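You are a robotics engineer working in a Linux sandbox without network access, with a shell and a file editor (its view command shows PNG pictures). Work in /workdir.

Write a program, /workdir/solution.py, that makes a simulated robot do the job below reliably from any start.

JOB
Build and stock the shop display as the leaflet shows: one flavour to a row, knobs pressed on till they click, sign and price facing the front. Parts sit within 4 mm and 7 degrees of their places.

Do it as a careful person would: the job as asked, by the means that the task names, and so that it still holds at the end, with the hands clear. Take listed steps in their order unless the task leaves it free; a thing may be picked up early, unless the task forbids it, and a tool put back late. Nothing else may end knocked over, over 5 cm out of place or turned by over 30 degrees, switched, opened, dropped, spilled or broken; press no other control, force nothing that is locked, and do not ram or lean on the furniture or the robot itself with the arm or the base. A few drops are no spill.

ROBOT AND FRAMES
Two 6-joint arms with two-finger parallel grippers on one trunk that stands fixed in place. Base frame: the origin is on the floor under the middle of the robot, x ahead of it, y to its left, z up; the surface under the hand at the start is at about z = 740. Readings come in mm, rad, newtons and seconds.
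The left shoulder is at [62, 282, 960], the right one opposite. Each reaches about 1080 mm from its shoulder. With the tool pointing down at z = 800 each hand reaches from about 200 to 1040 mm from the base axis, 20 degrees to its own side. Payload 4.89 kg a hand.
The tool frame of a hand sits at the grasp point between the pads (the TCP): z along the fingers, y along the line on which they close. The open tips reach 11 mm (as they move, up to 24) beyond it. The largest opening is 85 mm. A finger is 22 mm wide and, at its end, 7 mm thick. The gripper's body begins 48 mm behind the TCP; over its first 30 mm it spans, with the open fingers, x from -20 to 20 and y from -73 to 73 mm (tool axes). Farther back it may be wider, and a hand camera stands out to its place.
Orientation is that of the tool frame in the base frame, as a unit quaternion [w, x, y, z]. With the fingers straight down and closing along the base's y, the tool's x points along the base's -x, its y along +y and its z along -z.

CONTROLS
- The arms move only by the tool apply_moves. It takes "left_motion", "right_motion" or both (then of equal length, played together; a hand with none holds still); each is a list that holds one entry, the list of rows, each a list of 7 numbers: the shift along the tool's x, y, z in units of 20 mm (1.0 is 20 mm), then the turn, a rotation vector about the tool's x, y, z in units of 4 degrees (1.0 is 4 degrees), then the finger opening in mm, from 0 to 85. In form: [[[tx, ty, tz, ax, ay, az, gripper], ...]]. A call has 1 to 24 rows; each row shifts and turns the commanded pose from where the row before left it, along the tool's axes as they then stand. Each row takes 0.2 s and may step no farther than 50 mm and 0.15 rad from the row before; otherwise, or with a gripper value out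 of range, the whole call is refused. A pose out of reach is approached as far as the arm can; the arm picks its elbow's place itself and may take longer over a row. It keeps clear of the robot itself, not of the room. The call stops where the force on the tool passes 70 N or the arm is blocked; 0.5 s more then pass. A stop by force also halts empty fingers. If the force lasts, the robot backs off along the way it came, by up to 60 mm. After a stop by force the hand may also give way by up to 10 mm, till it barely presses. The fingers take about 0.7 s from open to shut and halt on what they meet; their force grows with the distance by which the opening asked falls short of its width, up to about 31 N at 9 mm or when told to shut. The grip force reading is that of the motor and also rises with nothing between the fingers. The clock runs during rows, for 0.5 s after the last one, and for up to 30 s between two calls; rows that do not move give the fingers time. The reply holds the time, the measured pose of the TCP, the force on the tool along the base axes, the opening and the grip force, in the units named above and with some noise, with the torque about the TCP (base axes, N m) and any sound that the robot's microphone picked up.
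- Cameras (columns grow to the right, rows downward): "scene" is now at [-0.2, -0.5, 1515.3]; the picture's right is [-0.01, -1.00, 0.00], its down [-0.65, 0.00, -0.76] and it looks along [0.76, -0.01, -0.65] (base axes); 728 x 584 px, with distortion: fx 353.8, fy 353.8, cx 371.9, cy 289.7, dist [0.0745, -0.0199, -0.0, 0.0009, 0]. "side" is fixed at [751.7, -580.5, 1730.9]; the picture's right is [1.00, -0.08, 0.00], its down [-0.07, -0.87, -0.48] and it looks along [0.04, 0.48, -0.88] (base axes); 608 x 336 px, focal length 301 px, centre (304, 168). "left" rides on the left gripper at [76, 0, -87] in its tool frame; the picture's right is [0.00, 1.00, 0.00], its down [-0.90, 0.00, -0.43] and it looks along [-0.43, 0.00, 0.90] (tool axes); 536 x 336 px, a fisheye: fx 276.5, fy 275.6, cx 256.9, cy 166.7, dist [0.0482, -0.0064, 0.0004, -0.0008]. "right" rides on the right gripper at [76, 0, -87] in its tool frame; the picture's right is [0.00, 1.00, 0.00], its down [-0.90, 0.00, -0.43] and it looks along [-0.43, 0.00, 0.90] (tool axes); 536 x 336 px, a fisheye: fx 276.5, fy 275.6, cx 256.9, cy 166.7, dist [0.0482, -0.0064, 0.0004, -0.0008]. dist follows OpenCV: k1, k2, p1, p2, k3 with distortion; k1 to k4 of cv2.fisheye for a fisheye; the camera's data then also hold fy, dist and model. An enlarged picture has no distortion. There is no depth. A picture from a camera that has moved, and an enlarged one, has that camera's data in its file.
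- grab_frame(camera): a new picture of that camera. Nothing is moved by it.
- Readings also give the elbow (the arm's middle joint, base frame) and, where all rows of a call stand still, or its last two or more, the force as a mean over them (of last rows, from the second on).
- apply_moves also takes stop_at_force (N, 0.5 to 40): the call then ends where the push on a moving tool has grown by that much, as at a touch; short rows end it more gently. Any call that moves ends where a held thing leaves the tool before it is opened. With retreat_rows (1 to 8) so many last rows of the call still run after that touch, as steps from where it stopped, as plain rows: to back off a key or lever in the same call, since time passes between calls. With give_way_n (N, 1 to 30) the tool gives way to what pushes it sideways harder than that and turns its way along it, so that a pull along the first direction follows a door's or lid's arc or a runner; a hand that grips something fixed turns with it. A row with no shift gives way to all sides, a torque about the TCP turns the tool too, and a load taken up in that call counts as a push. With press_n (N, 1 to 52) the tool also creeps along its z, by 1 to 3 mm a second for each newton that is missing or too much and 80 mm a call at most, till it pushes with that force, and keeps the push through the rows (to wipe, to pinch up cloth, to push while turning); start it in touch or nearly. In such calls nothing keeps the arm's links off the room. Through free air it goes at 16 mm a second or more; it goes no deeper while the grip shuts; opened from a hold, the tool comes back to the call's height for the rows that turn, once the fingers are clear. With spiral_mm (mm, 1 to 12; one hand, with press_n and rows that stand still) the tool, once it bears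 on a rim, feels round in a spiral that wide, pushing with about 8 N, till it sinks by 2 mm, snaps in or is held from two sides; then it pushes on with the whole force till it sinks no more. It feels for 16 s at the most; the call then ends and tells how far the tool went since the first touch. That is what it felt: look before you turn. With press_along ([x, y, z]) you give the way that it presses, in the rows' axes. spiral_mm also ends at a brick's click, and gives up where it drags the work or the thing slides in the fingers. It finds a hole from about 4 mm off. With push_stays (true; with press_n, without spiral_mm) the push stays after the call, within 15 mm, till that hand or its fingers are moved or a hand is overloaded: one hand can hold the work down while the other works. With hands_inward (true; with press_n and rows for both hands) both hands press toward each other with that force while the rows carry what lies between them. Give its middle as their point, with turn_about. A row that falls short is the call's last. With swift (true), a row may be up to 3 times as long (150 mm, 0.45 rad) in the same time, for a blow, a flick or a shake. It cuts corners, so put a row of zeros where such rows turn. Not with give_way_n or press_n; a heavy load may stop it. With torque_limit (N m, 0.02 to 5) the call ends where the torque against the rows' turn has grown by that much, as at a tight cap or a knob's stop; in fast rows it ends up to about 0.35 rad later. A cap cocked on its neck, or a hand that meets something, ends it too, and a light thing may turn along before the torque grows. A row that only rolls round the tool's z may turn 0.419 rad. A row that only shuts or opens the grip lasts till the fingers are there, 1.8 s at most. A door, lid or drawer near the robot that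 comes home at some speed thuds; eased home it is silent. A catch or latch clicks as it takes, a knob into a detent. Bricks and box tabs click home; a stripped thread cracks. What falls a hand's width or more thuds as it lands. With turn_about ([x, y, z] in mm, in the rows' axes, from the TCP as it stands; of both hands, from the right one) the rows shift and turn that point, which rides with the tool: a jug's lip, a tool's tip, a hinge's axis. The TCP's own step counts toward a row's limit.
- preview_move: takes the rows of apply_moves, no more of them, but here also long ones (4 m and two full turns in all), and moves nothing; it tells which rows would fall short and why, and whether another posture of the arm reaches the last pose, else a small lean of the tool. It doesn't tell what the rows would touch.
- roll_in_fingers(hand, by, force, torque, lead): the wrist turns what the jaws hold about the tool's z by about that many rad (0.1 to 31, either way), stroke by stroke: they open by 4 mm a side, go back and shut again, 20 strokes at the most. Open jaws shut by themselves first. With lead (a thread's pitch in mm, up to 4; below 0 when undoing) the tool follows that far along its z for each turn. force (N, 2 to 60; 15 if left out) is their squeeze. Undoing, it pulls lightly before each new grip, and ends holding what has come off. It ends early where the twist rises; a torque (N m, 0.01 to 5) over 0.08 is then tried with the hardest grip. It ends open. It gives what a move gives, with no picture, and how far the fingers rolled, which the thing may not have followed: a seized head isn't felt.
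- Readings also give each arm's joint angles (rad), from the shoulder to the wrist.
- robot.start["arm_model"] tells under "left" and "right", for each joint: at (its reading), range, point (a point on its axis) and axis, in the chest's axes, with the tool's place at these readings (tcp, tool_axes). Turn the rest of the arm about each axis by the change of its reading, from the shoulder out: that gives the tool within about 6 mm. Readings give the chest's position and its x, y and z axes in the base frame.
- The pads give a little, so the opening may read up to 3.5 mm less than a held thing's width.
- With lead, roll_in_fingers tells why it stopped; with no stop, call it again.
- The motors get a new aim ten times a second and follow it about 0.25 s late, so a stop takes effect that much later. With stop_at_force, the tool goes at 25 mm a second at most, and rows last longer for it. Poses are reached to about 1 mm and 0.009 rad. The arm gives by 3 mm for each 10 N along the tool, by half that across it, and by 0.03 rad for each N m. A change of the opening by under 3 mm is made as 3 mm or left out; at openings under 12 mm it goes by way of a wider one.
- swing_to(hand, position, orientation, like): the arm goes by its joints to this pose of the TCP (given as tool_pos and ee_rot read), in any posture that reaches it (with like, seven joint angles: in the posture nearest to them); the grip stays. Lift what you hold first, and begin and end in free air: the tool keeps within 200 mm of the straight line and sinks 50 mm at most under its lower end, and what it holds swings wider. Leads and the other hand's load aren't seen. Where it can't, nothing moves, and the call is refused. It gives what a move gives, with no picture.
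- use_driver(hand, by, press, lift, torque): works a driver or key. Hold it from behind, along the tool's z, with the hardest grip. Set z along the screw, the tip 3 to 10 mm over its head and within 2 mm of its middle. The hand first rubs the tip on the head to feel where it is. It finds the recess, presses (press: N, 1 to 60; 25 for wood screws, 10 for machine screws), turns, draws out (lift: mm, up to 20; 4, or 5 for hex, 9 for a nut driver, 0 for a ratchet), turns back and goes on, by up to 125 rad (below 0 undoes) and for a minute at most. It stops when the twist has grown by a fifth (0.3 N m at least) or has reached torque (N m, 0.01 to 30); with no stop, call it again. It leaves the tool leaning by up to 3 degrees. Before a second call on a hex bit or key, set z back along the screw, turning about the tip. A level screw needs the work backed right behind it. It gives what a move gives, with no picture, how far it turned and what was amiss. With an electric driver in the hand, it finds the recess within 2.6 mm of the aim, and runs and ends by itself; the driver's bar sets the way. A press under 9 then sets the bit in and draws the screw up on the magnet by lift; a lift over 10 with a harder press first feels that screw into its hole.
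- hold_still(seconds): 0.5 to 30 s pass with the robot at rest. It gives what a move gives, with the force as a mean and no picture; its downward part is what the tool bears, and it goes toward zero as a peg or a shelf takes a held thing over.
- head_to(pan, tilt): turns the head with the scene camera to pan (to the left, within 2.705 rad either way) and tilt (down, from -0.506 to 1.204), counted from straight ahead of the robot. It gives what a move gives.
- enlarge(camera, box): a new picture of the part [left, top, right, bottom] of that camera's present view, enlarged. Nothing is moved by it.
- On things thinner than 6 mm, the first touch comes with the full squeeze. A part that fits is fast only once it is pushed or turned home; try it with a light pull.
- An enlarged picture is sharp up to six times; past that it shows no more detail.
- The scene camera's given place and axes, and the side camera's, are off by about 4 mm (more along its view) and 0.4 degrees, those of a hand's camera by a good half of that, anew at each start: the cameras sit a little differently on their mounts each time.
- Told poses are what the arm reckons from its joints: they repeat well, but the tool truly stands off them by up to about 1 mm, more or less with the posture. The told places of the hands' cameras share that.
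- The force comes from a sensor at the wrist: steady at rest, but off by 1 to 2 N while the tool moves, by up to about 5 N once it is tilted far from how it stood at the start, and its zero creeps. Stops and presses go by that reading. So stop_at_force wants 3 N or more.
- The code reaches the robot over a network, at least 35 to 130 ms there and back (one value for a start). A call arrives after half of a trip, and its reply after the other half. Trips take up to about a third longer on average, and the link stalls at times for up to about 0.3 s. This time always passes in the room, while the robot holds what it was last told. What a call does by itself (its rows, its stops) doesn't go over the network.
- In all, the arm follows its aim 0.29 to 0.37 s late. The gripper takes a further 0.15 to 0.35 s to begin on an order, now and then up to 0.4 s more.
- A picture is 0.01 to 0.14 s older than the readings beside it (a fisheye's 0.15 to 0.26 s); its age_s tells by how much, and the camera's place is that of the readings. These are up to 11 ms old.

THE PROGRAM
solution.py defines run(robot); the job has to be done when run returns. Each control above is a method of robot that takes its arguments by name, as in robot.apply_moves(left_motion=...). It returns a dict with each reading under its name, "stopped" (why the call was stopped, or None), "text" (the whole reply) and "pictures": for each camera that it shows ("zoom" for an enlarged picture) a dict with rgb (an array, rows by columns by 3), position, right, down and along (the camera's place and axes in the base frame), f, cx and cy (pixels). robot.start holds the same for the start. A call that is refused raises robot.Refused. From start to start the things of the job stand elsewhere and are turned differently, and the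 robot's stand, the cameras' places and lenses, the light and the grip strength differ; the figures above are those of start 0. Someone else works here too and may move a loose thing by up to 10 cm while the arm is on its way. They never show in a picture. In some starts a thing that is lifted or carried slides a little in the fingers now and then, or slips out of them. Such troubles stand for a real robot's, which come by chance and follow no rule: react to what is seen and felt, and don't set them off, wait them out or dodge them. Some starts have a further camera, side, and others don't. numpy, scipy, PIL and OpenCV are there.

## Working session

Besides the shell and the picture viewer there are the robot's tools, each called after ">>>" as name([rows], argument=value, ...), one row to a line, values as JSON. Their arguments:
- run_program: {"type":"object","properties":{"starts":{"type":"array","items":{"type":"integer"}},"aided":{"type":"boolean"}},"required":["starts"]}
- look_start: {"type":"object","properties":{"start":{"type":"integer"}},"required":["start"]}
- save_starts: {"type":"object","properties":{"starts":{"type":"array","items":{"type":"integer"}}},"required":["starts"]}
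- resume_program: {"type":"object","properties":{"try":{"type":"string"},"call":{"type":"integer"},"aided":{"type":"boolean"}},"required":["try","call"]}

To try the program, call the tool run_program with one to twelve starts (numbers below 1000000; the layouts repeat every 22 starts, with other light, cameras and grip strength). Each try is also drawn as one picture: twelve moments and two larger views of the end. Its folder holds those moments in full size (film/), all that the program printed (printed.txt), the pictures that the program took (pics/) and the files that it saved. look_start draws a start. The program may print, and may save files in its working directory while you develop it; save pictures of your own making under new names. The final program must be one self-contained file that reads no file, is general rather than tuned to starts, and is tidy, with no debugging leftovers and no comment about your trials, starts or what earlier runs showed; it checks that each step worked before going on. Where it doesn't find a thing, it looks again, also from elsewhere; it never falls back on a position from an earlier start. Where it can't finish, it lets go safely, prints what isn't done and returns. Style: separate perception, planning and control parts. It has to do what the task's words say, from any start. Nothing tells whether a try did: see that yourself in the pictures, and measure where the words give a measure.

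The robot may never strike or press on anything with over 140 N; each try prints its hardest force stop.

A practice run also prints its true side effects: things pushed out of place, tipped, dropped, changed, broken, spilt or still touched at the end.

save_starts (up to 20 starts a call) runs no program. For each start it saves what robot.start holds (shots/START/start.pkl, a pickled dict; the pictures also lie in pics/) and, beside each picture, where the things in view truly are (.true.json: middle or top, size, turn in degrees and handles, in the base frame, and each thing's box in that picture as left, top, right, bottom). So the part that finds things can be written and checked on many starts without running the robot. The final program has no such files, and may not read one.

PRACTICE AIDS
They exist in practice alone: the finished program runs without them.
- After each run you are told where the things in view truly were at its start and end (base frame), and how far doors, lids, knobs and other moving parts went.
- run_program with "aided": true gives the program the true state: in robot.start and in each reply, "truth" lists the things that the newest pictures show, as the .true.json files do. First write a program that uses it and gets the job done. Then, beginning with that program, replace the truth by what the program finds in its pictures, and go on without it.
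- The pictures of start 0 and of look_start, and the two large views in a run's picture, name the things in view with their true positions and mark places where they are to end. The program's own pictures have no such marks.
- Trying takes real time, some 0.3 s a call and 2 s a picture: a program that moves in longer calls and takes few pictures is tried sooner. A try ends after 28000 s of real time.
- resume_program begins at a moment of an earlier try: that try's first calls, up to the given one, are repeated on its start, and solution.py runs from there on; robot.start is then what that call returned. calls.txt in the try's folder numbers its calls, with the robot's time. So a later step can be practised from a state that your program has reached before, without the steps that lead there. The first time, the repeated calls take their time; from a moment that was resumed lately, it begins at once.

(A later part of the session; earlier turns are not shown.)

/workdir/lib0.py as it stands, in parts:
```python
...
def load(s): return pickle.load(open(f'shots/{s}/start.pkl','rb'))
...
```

View /workdir/pics/m.png

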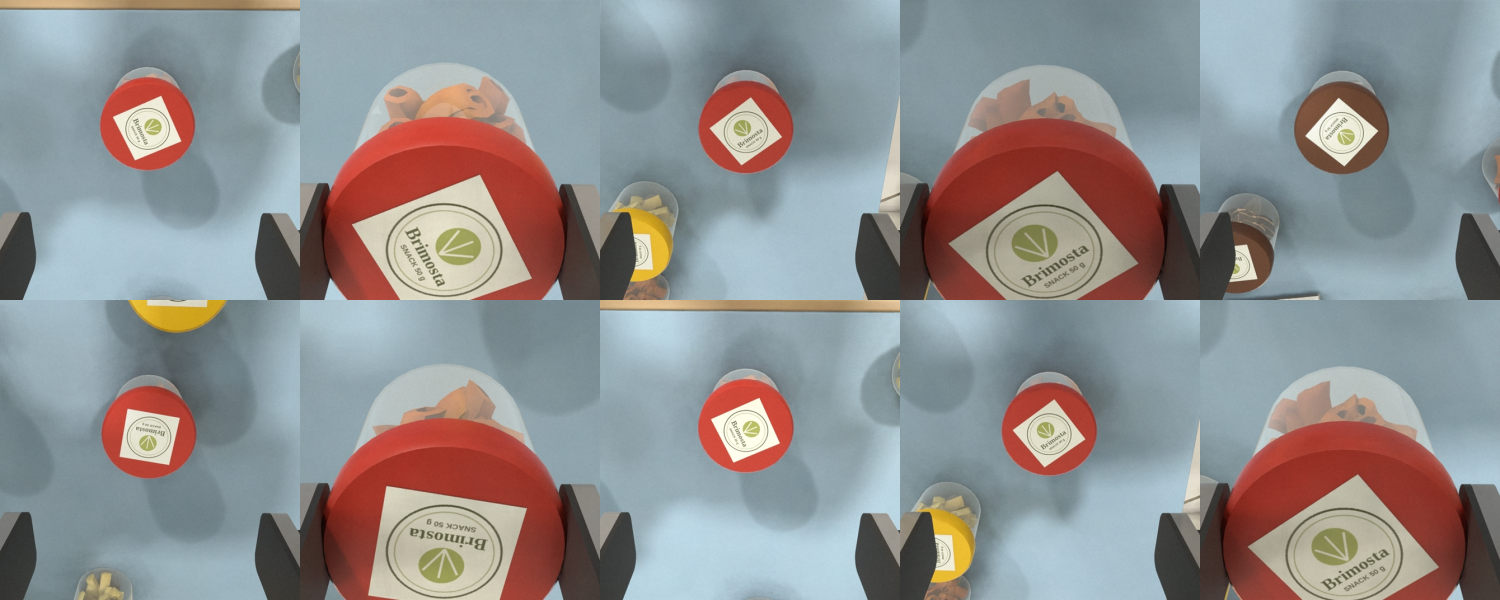

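```bash
cd /workdir; cat > src/a_geometry.py <<'E'
"""Build and stock the shop display shown on the leaflet.

The file has five parts: geometry, models of the kit and the robot, perception,
planning and control.  Lengths are in mm and angles in rad; poses are 4 x 4 matrices.
"""
import itertools
from dataclasses import dataclass, field

import cv2
import numpy as np
from scipy.spatial.transform import Rotation

# ======================================================================================
# Geometry
# ======================================================================================

DEG = np.pi / 180
EX, EY, EZ = np.eye(3)


def make_pose(position=(0, 0, 0), rotation=None):
    pose = np.eye(4)
    pose[:3, 3] = position
    if rotation is not None:
        pose[:3, :3] = rotation
    return pose


def shift(x=0.0, y=0.0, z=0.0):
    return make_pose((x, y, z))


def turn(rotvec, about=(0, 0, 0)):
    rotation = Rotation.from_rotvec(rotvec).as_matrix()
    return make_pose(about - rotation @ about, rotation)


def flat_pose(x, y, z, yaw):
    return shift(x, y, z) @ turn(EZ * yaw)


def inverse(pose):
    return make_pose(-pose[:3, :3].T @ pose[:3, 3], pose[:3, :3].T)


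def transform(pose, points):
    """Points moved by one pose, or by each pose of a stack."""
    points = np.asarray(points, float)
    offset = pose[..., None, :3, 3] if pose.ndim > 2 else pose[:3, 3]
    return points @ np.swapaxes(pose[..., :3, :3], -1, -2) + offset


def rotvec_of(pose):
    return Rotation.from_matrix(pose[..., :3, :3]).as_rotvec()


def yaw_of(pose):
    return np.arctan2(pose[..., 1, 0], pose[..., 0, 0])


def wrap(angle, period=2 * np.pi):
    return (angle + period / 2) % period - period / 2


def length(vectors):
    return np.linalg.norm(vectors, axis=-1)


def unit(vectors):
    return vectors / np.maximum(length(vectors)[..., None], 1e-9)


def dot(a, b):
    return np.sum(a * b, axis=-1)


def angle_between(a, b):
    return np.arctan2(length(np.cross(a, b)), dot(a, b))


def swing(a, b):
    """Rotation vector of the shortest turn from direction a to direction b."""
    return unit(np.cross(a, b)) * angle_between(a, b)


def spread(half, step):
    """Evenly spaced values from -half to half, no farther apart than step."""
    count = int(np.ceil(2 * half / step - 1e-6)) + 1
    return np.linspace(-half, half, count) if count > 1 else np.zeros(1)


def lattice(*axes):
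    return np.stack(np.meshgrid(*axes, indexing="ij"), -1).reshape(-1, len(axes))


def ring(count):
    angles = (np.arange(count) + 0.5) * 2 * np.pi / count
    return np.stack([np.cos(angles), np.sin(angles), np.zeros(count)], -1)


@dataclass
class Solid:
    """A box, or a cylinder along its own z."""
    pose: np.ndarray
    half: np.ndarray
    round: bool = False
    colours: tuple = ()
    fillets: tuple = (0.0, 0.0)

    def moved(self, pose):
        return Solid(pose @ self.pose, self.half, self.round, self.colours, self.fillets)

    def corners(self):
        if self.round:
            local = np.vstack([ring(12) + EZ, ring(12) - EZ])
        else:
            local = lattice(*[(-1, 1)] * 3)
        return transform(self.pose, local * self.half)

    def distance(self, points):
        gap = np.abs(transform(inverse(self.pose), points))
        if self.round:
            gap = np.stack([length(gap[:, :2]), gap[:, 2]], -1) - self.half[1:]
        else:
            gap = gap - self.half
        return length(np.maximum(gap, 0)) + np.minimum(gap.max(-1), 0)

    def hides(self, eye, points, grow=0.0):
        """Whether the solid, grown by a margin, lies between the eye and each point."""
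        back = inverse(self.pose)
        start = transform(back, eye)
        ray = transform(back, points) - start
        ray = np.where(np.abs(ray) < 1e-9, 1e-9, ray)
        half = self.half + grow
        low, high = (-half - start) / ray, (half - start) / ray
        enter, leave = np.minimum(low, high), np.maximum(low, high)
        if self.round:
            a, b = dot(ray[:, :2], ray[:, :2]), ray[:, :2] @ start[:2]
            square = b * b - a * (start[:2] @ start[:2] - half[0] ** 2)
            root = np.sqrt(np.maximum(square, 0))
            enter[:, 0], leave[:, 0] = (-b - root) / a, (-b + root) / a
        enter, leave = enter.max(-1), leave.min(-1)
        return (enter < leave) & (enter < 1) & (enter > 0)

    def spheres(self):
        """Rows of centre and radius that fill the solid, its corners included."""
        radius = self.half.min()
        step = max(1.7 * radius, 6.0)
        centres = lattice(*[spread(half - radius, step) for half in self.half])
        if self.round:
            centres = centres[length(centres[:, :2]) <= self.half[0] - radius + 1e-6]
        corners = self.corners()
        return np.vstack([np.c_[transform(self.pose, centres), np.full(len(centres), radius)],
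                          np.c_[corners, np.zeros(len(corners))]])


def box(xs, ys, zs, *colours, fillet=0.0):
    spans = np.array([xs, ys, zs], float)
    return Solid(make_pose(spans.mean(1)), np.abs(spans[:, 1] - spans[:, 0]) / 2, False, colours,
                 (fillet, fillet))


def cylinder(x, y, zs, diameter, *colours, fillets=(0.0, 0.0)):
    half = np.array([diameter, diameter, zs[1] - zs[0]]) / 2
    return Solid(shift(x, y, np.mean(zs)), half, True, colours, fillets)


def bar(start, end, width, depth=None):
    """A cylinder from start to end or, given a depth, a box."""
    start, end = np.asarray(start, float), np.asarray(end, float)
    along = end - start
    pose = make_pose((start + end) / 2) @ turn(swing(EZ, along * np.sign(along[2] or 1)))
    return Solid(pose, np.array([width, depth or width, length(along)]) / 2, depth is None)


def hidden(solids, eye, points, grow=0.0):
    """Whether any of the solids lies between the eye and each point."""
    result = np.zeros(len(points), bool)
    rays = unit(points - eye)
    for solid in solids:
        middle = solid.pose[:3, 3] - eye
        reach = length(solid.half + grow)
        near = np.flatnonzero((middle @ middle - (rays @ middle) ** 2 < reach ** 2) & ~result)
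        if len(near):
            result[near] = solid.hides(eye, points[near], grow)
    return result


def clearance(solids, centres, radii, limit=30.0):
    """Least gap, up to limit, between the solids and each set of spheres in a stack."""
    count, size = centres.shape[:2]
    points, radii = centres.reshape(-1, 3), np.tile(radii, count)
    gaps = np.full(len(points), limit)
    bounds = [(corners.min(0) - 1, corners.max(0) + 1) for corners in (s.corners() for s in solids)]
    top = max((high[2] for _, high in bounds), default=-np.inf)
    low_ones = np.flatnonzero(points[:, 2] - radii < top + limit)
    points, radii = points[low_ones], radii[low_ones]
    x, y, z = points.T
    reach = radii + limit
    for solid, (low, high) in zip(solids, bounds):
        near = np.flatnonzero((y + reach > low[1]) & (y - reach < high[1]) & (x + reach > low[0])
                              & (x - reach < high[0]) & (z - reach < high[2]))
        if len(near):
            found = solid.distance(points[near]) - radii[near]
            gaps[low_ones[near]] = np.minimum(gaps[low_ones[near]], found)
    return gaps.reshape(count, size).min(1)
E
cat > src/c_robot.py <<'E'


# ======================================================================================
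# Model of the robot
# ======================================================================================

UPPER_ARM, FOREARM, WRIST_LINK, TOOL_LINK, SIDE_OFFSET = 425.0, 392.0, 100.0, 241.9, 134.0
FULL_OPENING = 85.0
PAD_HALF_WIDTH = 11.0
CAMERA_IN_TOOL = make_pose((76.3, 0, -86.5), np.array([[0, -0.9026, -0.4305], [1, 0, 0],
                                                       [0, -0.4305, 0.9026]]))


def tool_poses(coordinates):
    """Poses from rows of x, y, z, yaw, roll and tilt.

    With all angles zero the fingers point down and close along y.  Tilt leans them about
    the line on which they close, away from the hand's camera.
    """
    coordinates = np.asarray(coordinates, float)
    rows = coordinates.reshape(-1, 6)
    poses = np.tile(np.eye(4), (len(rows), 1, 1))
    poses[:, :3, 3] = rows[:, :3]
    angles = np.c_[rows[:, 3:5], np.pi - rows[:, 5]]
    poses[:, :3, :3] = Rotation.from_euler("ZXY", angles).as_matrix()
    return poses.reshape(coordinates.shape[:-1] + (4, 4))


def tip_reach(opening):
    """How far the finger tips stand beyond the tool point."""
    return 24.7 - 0.97 * (57 - np.sqrt(57 ** 2 - (opening / 2 - 5) ** 2))


def finger_solids(opening):
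    tip, face = tip_reach(opening), opening / 2
    solids = []
    for side in (-1, 1):
        knuckle = (0, side * (face + 26), tip - 50)
        elbow = (0, side * (58 + 0.08 * opening), -63 - 0.25 * opening)
        solids += [box((-11, 11), (side * face, side * (face + 7.5)), (tip - 37.5, tip)),
                   box((-8, 8), (side * (face + 7.5), side * (face + 14)), (tip - 40, tip - 6)),
                   bar((0, side * (face + 8), tip - 38), (0, side * 14, -80), 34, 12),
                   bar((0, side * (face + 10), tip - 43), (0, side * (face + 33), tip - 51), 28, 12),
                   bar(knuckle, elbow, 28, 13)]
    return solids


HAND_SOLIDS = [box((-20, 20), (-26, 26), (-75, -48)),
               box((-20, 20), (-43, 43), (-102, -66)),
               box((-55, -30), (-17, 17), (-120, -83)),
               bar((36, 0, -121), (72, 0, -104), 11),
               box((-13, 13), (-17, 17), (-13, 13)).moved(shift(82, 0, -100) @ turn(EY * -25 * DEG)),
               cylinder(0, 0, (-297, -100), 78)]


class Kinematics:
    """Closed-form postures and the outline of one six-joint arm."""

    def __init__(self, name, start):
        self.name = name
        self.inward = 1 if name == "right" else -1
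        self.shoulder = np.add(start["chest position"], start["arm_model"][name]["point"][0])

    def solve(self, poses):
        """The joints' centres and a few joint angles for a stack of tool poses."""
        along = poses[:, :3, 2]
        wrist = poses[:, :3, 3] - TOOL_LINK * along
        offset = wrist - self.shoulder
        distance = np.maximum(length(offset[:, :2]), SIDE_OFFSET + 1)
        heading = np.arctan2(offset[:, 1], offset[:, 0]) - self.inward * np.arcsin(SIDE_OFFSET / distance)
        ahead = np.stack([np.cos(heading), np.sin(heading), 0 * heading], -1)
        across = self.inward * np.cross(EZ, ahead)
        pitch = np.arctan2(dot(along, ahead), -along[:, 2])
        link = np.cos(pitch)[:, None] * ahead + np.sin(pitch)[:, None] * EZ
        forearm_end = wrist - WRIST_LINK * link - SIDE_OFFSET * across
        out, up = dot(forearm_end - self.shoulder, ahead), forearm_end[:, 2] - self.shoulder[2]
        stretch = np.hypot(out, up)
        cosine = (stretch ** 2 - UPPER_ARM ** 2 - FOREARM ** 2) / (2 * UPPER_ARM * FOREARM)
        bend = np.arccos(np.clip(cosine, -1, 1))
        lean = np.arctan2(out, up) - np.arctan2(FOREARM * np.sin(bend), UPPER_ARM + FOREARM * np.cos(bend))
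        elbow = self.shoulder + UPPER_ARM * (np.sin(lean)[:, None] * ahead + np.cos(lean)[:, None] * EZ)
        return dict(heading=heading, across=across, link=link, wrist=wrist, elbow=elbow,
                    forearm_end=forearm_end, stretch=stretch, splay=np.arcsin(dot(along, across)),
                    roll=np.arctan2(dot(poses[:, :3, 1], link), -dot(poses[:, :3, 0], link)))

    def slack(self, poses):
        """How many mm of reach are to spare; negative where a pose is out of reach."""
        joints = self.solve(poses)
        usable = (np.abs(joints["roll"]) < 166 * DEG) & (np.abs(joints["splay"]) < 62 * DEG)
        spare = np.minimum(UPPER_ARM + FOREARM - 9 - joints["stretch"], joints["stretch"] - 300)
        return np.where(usable, spare, -100.0)

    def coordinates(self, pose):
        """The row for tool_poses, with the yaw on the branch that the wrist can turn through."""
        yaw, roll, pitch = Rotation.from_matrix(pose[:3, :3]).as_euler("ZXY")
        heading = self.solve(pose[None])["heading"][0]
        return np.r_[pose[:3, 3], heading + wrap(yaw - heading), roll, wrap(np.pi - pitch)]

    def links(self, poses):
        """Start, end and radius of each link behind the hand."""
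        joints = self.solve(poses)
        across, elbow, end = joints["across"], joints["elbow"], joints["forearm_end"]
        return [(self.shoulder + 138 * across, elbow + 138 * across, 60),
                (elbow - 50 * across, elbow + 200 * across, 62),
                (elbow, end, 45),
                (end - 55 * across, end + SIDE_OFFSET * across, 42),
                (joints["wrist"] - (WRIST_LINK + 55) * joints["link"], joints["wrist"], 42)]

    def solids(self, pose, opening):
        hand = [solid.moved(pose) for solid in HAND_SOLIDS + finger_solids(opening)]
        return hand + [bar(a[0], b[0], 2 * radius) for a, b, radius in self.links(pose[None])]

    def link_spheres(self, poses):
        steps = np.linspace(0, 1, 6)[None, :, None]
        links = self.links(poses)[2:]
        centres = [a[:, None] + steps * (b - a)[:, None] for a, b, _ in links]
        return np.concatenate(centres, 1), np.repeat([radius + 4.0 for *_, radius in links], 6)
E
cat src/a_geometry.py src/c_robot.py > /tmp/t.py; cat >> /tmp/t.py <<'E'
from lib0 import *
d=load(0)
eye=np.array([0,0,1510.])
pts=lattice(np.arange(600,1130,25.),np.arange(-750,620,25.),[760.])
for h in ('right','left'):
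    K=Kinematics(h,d); res=[]
    for x in range(200,760,50):
        for y in range(300,900,50):
            for z in (1000,1100,1200,1300):
                P=tool_poses([x,-y*K.inward,z,0,0,0])
                if K.slack(P[None])[0]<20: continue
                res.append((hidden(K.solids(P,85),eye,pts).sum(),x,y,z))
    res.sort(); print(h,len(pts),[tuple(int(v) for v in r) for r in res[:40:2]]); print([tuple(int(v) for v in r) for r in res if r[1]>=500][:20])
p=d['pictures']['right']; C=make_pose(p['position'],np.c_[p['right'],p['down'],p['along']])
m=d['arm_model']['right']; T=make_pose(d['right_tool_pos'],np.array(m['tool_axes']).T)
print((inverse(T)@C).round(4))
print(sum(len(s.spheres()) for s in HAND_SOLIDS),sum(len(s.spheres()) for s in finger_solids(50)))
E
PYTHONPATH=. python3 /tmp/t.py
```

```text
Traceback (most recent call last):
  File "/tmp/t.py", line 9, in <module>
    import cv2
ModuleNotFoundError: No module named 'cv2'
```

```bash
cd /workdir; ls; echo $PYTHONPATH; wc -l src/*; cat src/a_geometry.py
```

```text
exp
lib0.py
mont.py
pics
runs
shots
solution.py
src
start0
  206 src/a_geometry.py
  117 src/c_robot.py
  323 total
"""Build and stock the shop display shown on the leaflet.

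The file has five parts: geometry, models of the kit and the robot, perception,
planning and control.  Lengths are in mm and angles in rad; poses are 4 x 4 matrices.
"""
import itertools
from dataclasses import dataclass, field

import cv2
import numpy as np
from scipy.spatial.transform import Rotation

# ======================================================================================
# Geometry
# ======================================================================================

DEG = np.pi / 180
EX, EY, EZ = np.eye(3)


def make_pose(position=(0, 0, 0), rotation=None):
    pose = np.eye(4)
    pose[:3, 3] = position
    if rotation is not None:
        pose[:3, :3] = rotation
    return pose


def shift(x=0.0, y=0.0, z=0.0):
    return make_pose((x, y, z))


def turn(rotvec, about=(0, 0, 0)):
    rotation = Rotation.from_rotvec(rotvec).as_matrix()
    return make_pose(about - rotation @ about, rotation)


def flat_pose(x, y, z, yaw):
    return shift(x, y, z) @ turn(EZ * yaw)


def inverse(pose):
    return make_pose(-pose[:3, :3].T @ pose[:3, 3], pose[:3, :3].T)


def transform(pose, points):
    """Points moved by one pose, or by each pose of a stack."""
    points = np.asarray(points, float)
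    offset = pose[..., None, :3, 3] if pose.ndim > 2 else pose[:3, 3]
    return points @ np.swapaxes(pose[..., :3, :3], -1, -2) + offset


def rotvec_of(pose):
    return Rotation.from_matrix(pose[..., :3, :3]).as_rotvec()


def yaw_of(pose):
    return np.arctan2(pose[..., 1, 0], pose[..., 0, 0])


def wrap(angle, period=2 * np.pi):
    return (angle + period / 2) % period - period / 2


def length(vectors):
    return np.linalg.norm(vectors, axis=-1)


def unit(vectors):
    return vectors / np.maximum(length(vectors)[..., None], 1e-9)


def dot(a, b):
    return np.sum(a * b, axis=-1)


def angle_between(a, b):
    return np.arctan2(length(np.cross(a, b)), dot(a, b))


def swing(a, b):
    """Rotation vector of the shortest turn from direction a to direction b."""
    return unit(np.cross(a, b)) * angle_between(a, b)


def spread(half, step):
    """Evenly spaced values from -half to half, no farther apart than step."""
    count = int(np.ceil(2 * half / step - 1e-6)) + 1
    return np.linspace(-half, half, count) if count > 1 else np.zeros(1)


def lattice(*axes):
    return np.stack(np.meshgrid(*axes, indexing="ij"), -1).reshape(-1, len(axes))


def ring(count):
    angles = (np.arange(count) + 0.5) * 2 * np.pi / count
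    return np.stack([np.cos(angles), np.sin(angles), np.zeros(count)], -1)


@dataclass
class Solid:
    """A box, or a cylinder along its own z."""
    pose: np.ndarray
    half: np.ndarray
    round: bool = False
    colours: tuple = ()
    fillets: tuple = (0.0, 0.0)

    def moved(self, pose):
        return Solid(pose @ self.pose, self.half, self.round, self.colours, self.fillets)

    def corners(self):
        if self.round:
            local = np.vstack([ring(12) + EZ, ring(12) - EZ])
        else:
            local = lattice(*[(-1, 1)] * 3)
        return transform(self.pose, local * self.half)

    def distance(self, points):
        gap = np.abs(transform(inverse(self.pose), points))
        if self.round:
            gap = np.stack([length(gap[:, :2]), gap[:, 2]], -1) - self.half[1:]
        else:
            gap = gap - self.half
        return length(np.maximum(gap, 0)) + np.minimum(gap.max(-1), 0)

    def hides(self, eye, points, grow=0.0):
        """Whether the solid, grown by a margin, lies between the eye and each point."""
        back = inverse(self.pose)
        start = transform(back, eye)
        ray = transform(back, points) - start
        ray = np.where(np.abs(ray) < 1e-9, 1e-9, ray)
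        half = self.half + grow
        low, high = (-half - start) / ray, (half - start) / ray
        enter, leave = np.minimum(low, high), np.maximum(low, high)
        if self.round:
            a, b = dot(ray[:, :2], ray[:, :2]), ray[:, :2] @ start[:2]
            square = b * b - a * (start[:2] @ start[:2] - half[0] ** 2)
            root = np.sqrt(np.maximum(square, 0))
            enter[:, 0], leave[:, 0] = (-b - root) / a, (-b + root) / a
        enter, leave = enter.max(-1), leave.min(-1)
        return (enter < leave) & (enter < 1) & (enter > 0)

    def spheres(self):
        """Rows of centre and radius that fill the solid, its corners included."""
        radius = self.half.min()
        step = max(1.7 * radius, 6.0)
        centres = lattice(*[spread(half - radius, step) for half in self.half])
        if self.round:
            centres = centres[length(centres[:, :2]) <= self.half[0] - radius + 1e-6]
        corners = self.corners()
        return np.vstack([np.c_[transform(self.pose, centres), np.full(len(centres), radius)],
                          np.c_[corners, np.zeros(len(corners))]])


def box(xs, ys, zs, *colours, fillet=0.0):
    spans = np.array([xs, ys, zs], float)
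    return Solid(make_pose(spans.mean(1)), np.abs(spans[:, 1] - spans[:, 0]) / 2, False, colours,
                 (fillet, fillet))


def cylinder(x, y, zs, diameter, *colours, fillets=(0.0, 0.0)):
    half = np.array([diameter, diameter, zs[1] - zs[0]]) / 2
    return Solid(shift(x, y, np.mean(zs)), half, True, colours, fillets)


def bar(start, end, width, depth=None):
    """A cylinder from start to end or, given a depth, a box."""
    start, end = np.asarray(start, float), np.asarray(end, float)
    along = end - start
    pose = make_pose((start + end) / 2) @ turn(swing(EZ, along * np.sign(along[2] or 1)))
    return Solid(pose, np.array([width, depth or width, length(along)]) / 2, depth is None)


def hidden(solids, eye, points, grow=0.0):
    """Whether any of the solids lies between the eye and each point."""
    result = np.zeros(len(points), bool)
    rays = unit(points - eye)
    for solid in solids:
        middle = solid.pose[:3, 3] - eye
        reach = length(solid.half + grow)
        near = np.flatnonzero((middle @ middle - (rays @ middle) ** 2 < reach ** 2) & ~result)
        if len(near):
            result[near] = solid.hides(eye, points[near], grow)
    return result


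def clearance(solids, centres, radii, limit=30.0):
    """Least gap, up to limit, between the solids and each set of spheres in a stack."""
    count, size = centres.shape[:2]
    points, radii = centres.reshape(-1, 3), np.tile(radii, count)
    gaps = np.full(len(points), limit)
    bounds = [(corners.min(0) - 1, corners.max(0) + 1) for corners in (s.corners() for s in solids)]
    top = max((high[2] for _, high in bounds), default=-np.inf)
    low_ones = np.flatnonzero(points[:, 2] - radii < top + limit)
    points, radii = points[low_ones], radii[low_ones]
    x, y, z = points.T
    reach = radii + limit
    for solid, (low, high) in zip(solids, bounds):
        near = np.flatnonzero((y + reach > low[1]) & (y - reach < high[1]) & (x + reach > low[0])
                              & (x - reach < high[0]) & (z - reach < high[2]))
        if len(near):
            found = solid.distance(points[near]) - radii[near]
            gaps[low_ones[near]] = np.minimum(gaps[low_ones[near]], found)
    return gaps.reshape(count, size).min(1)
```

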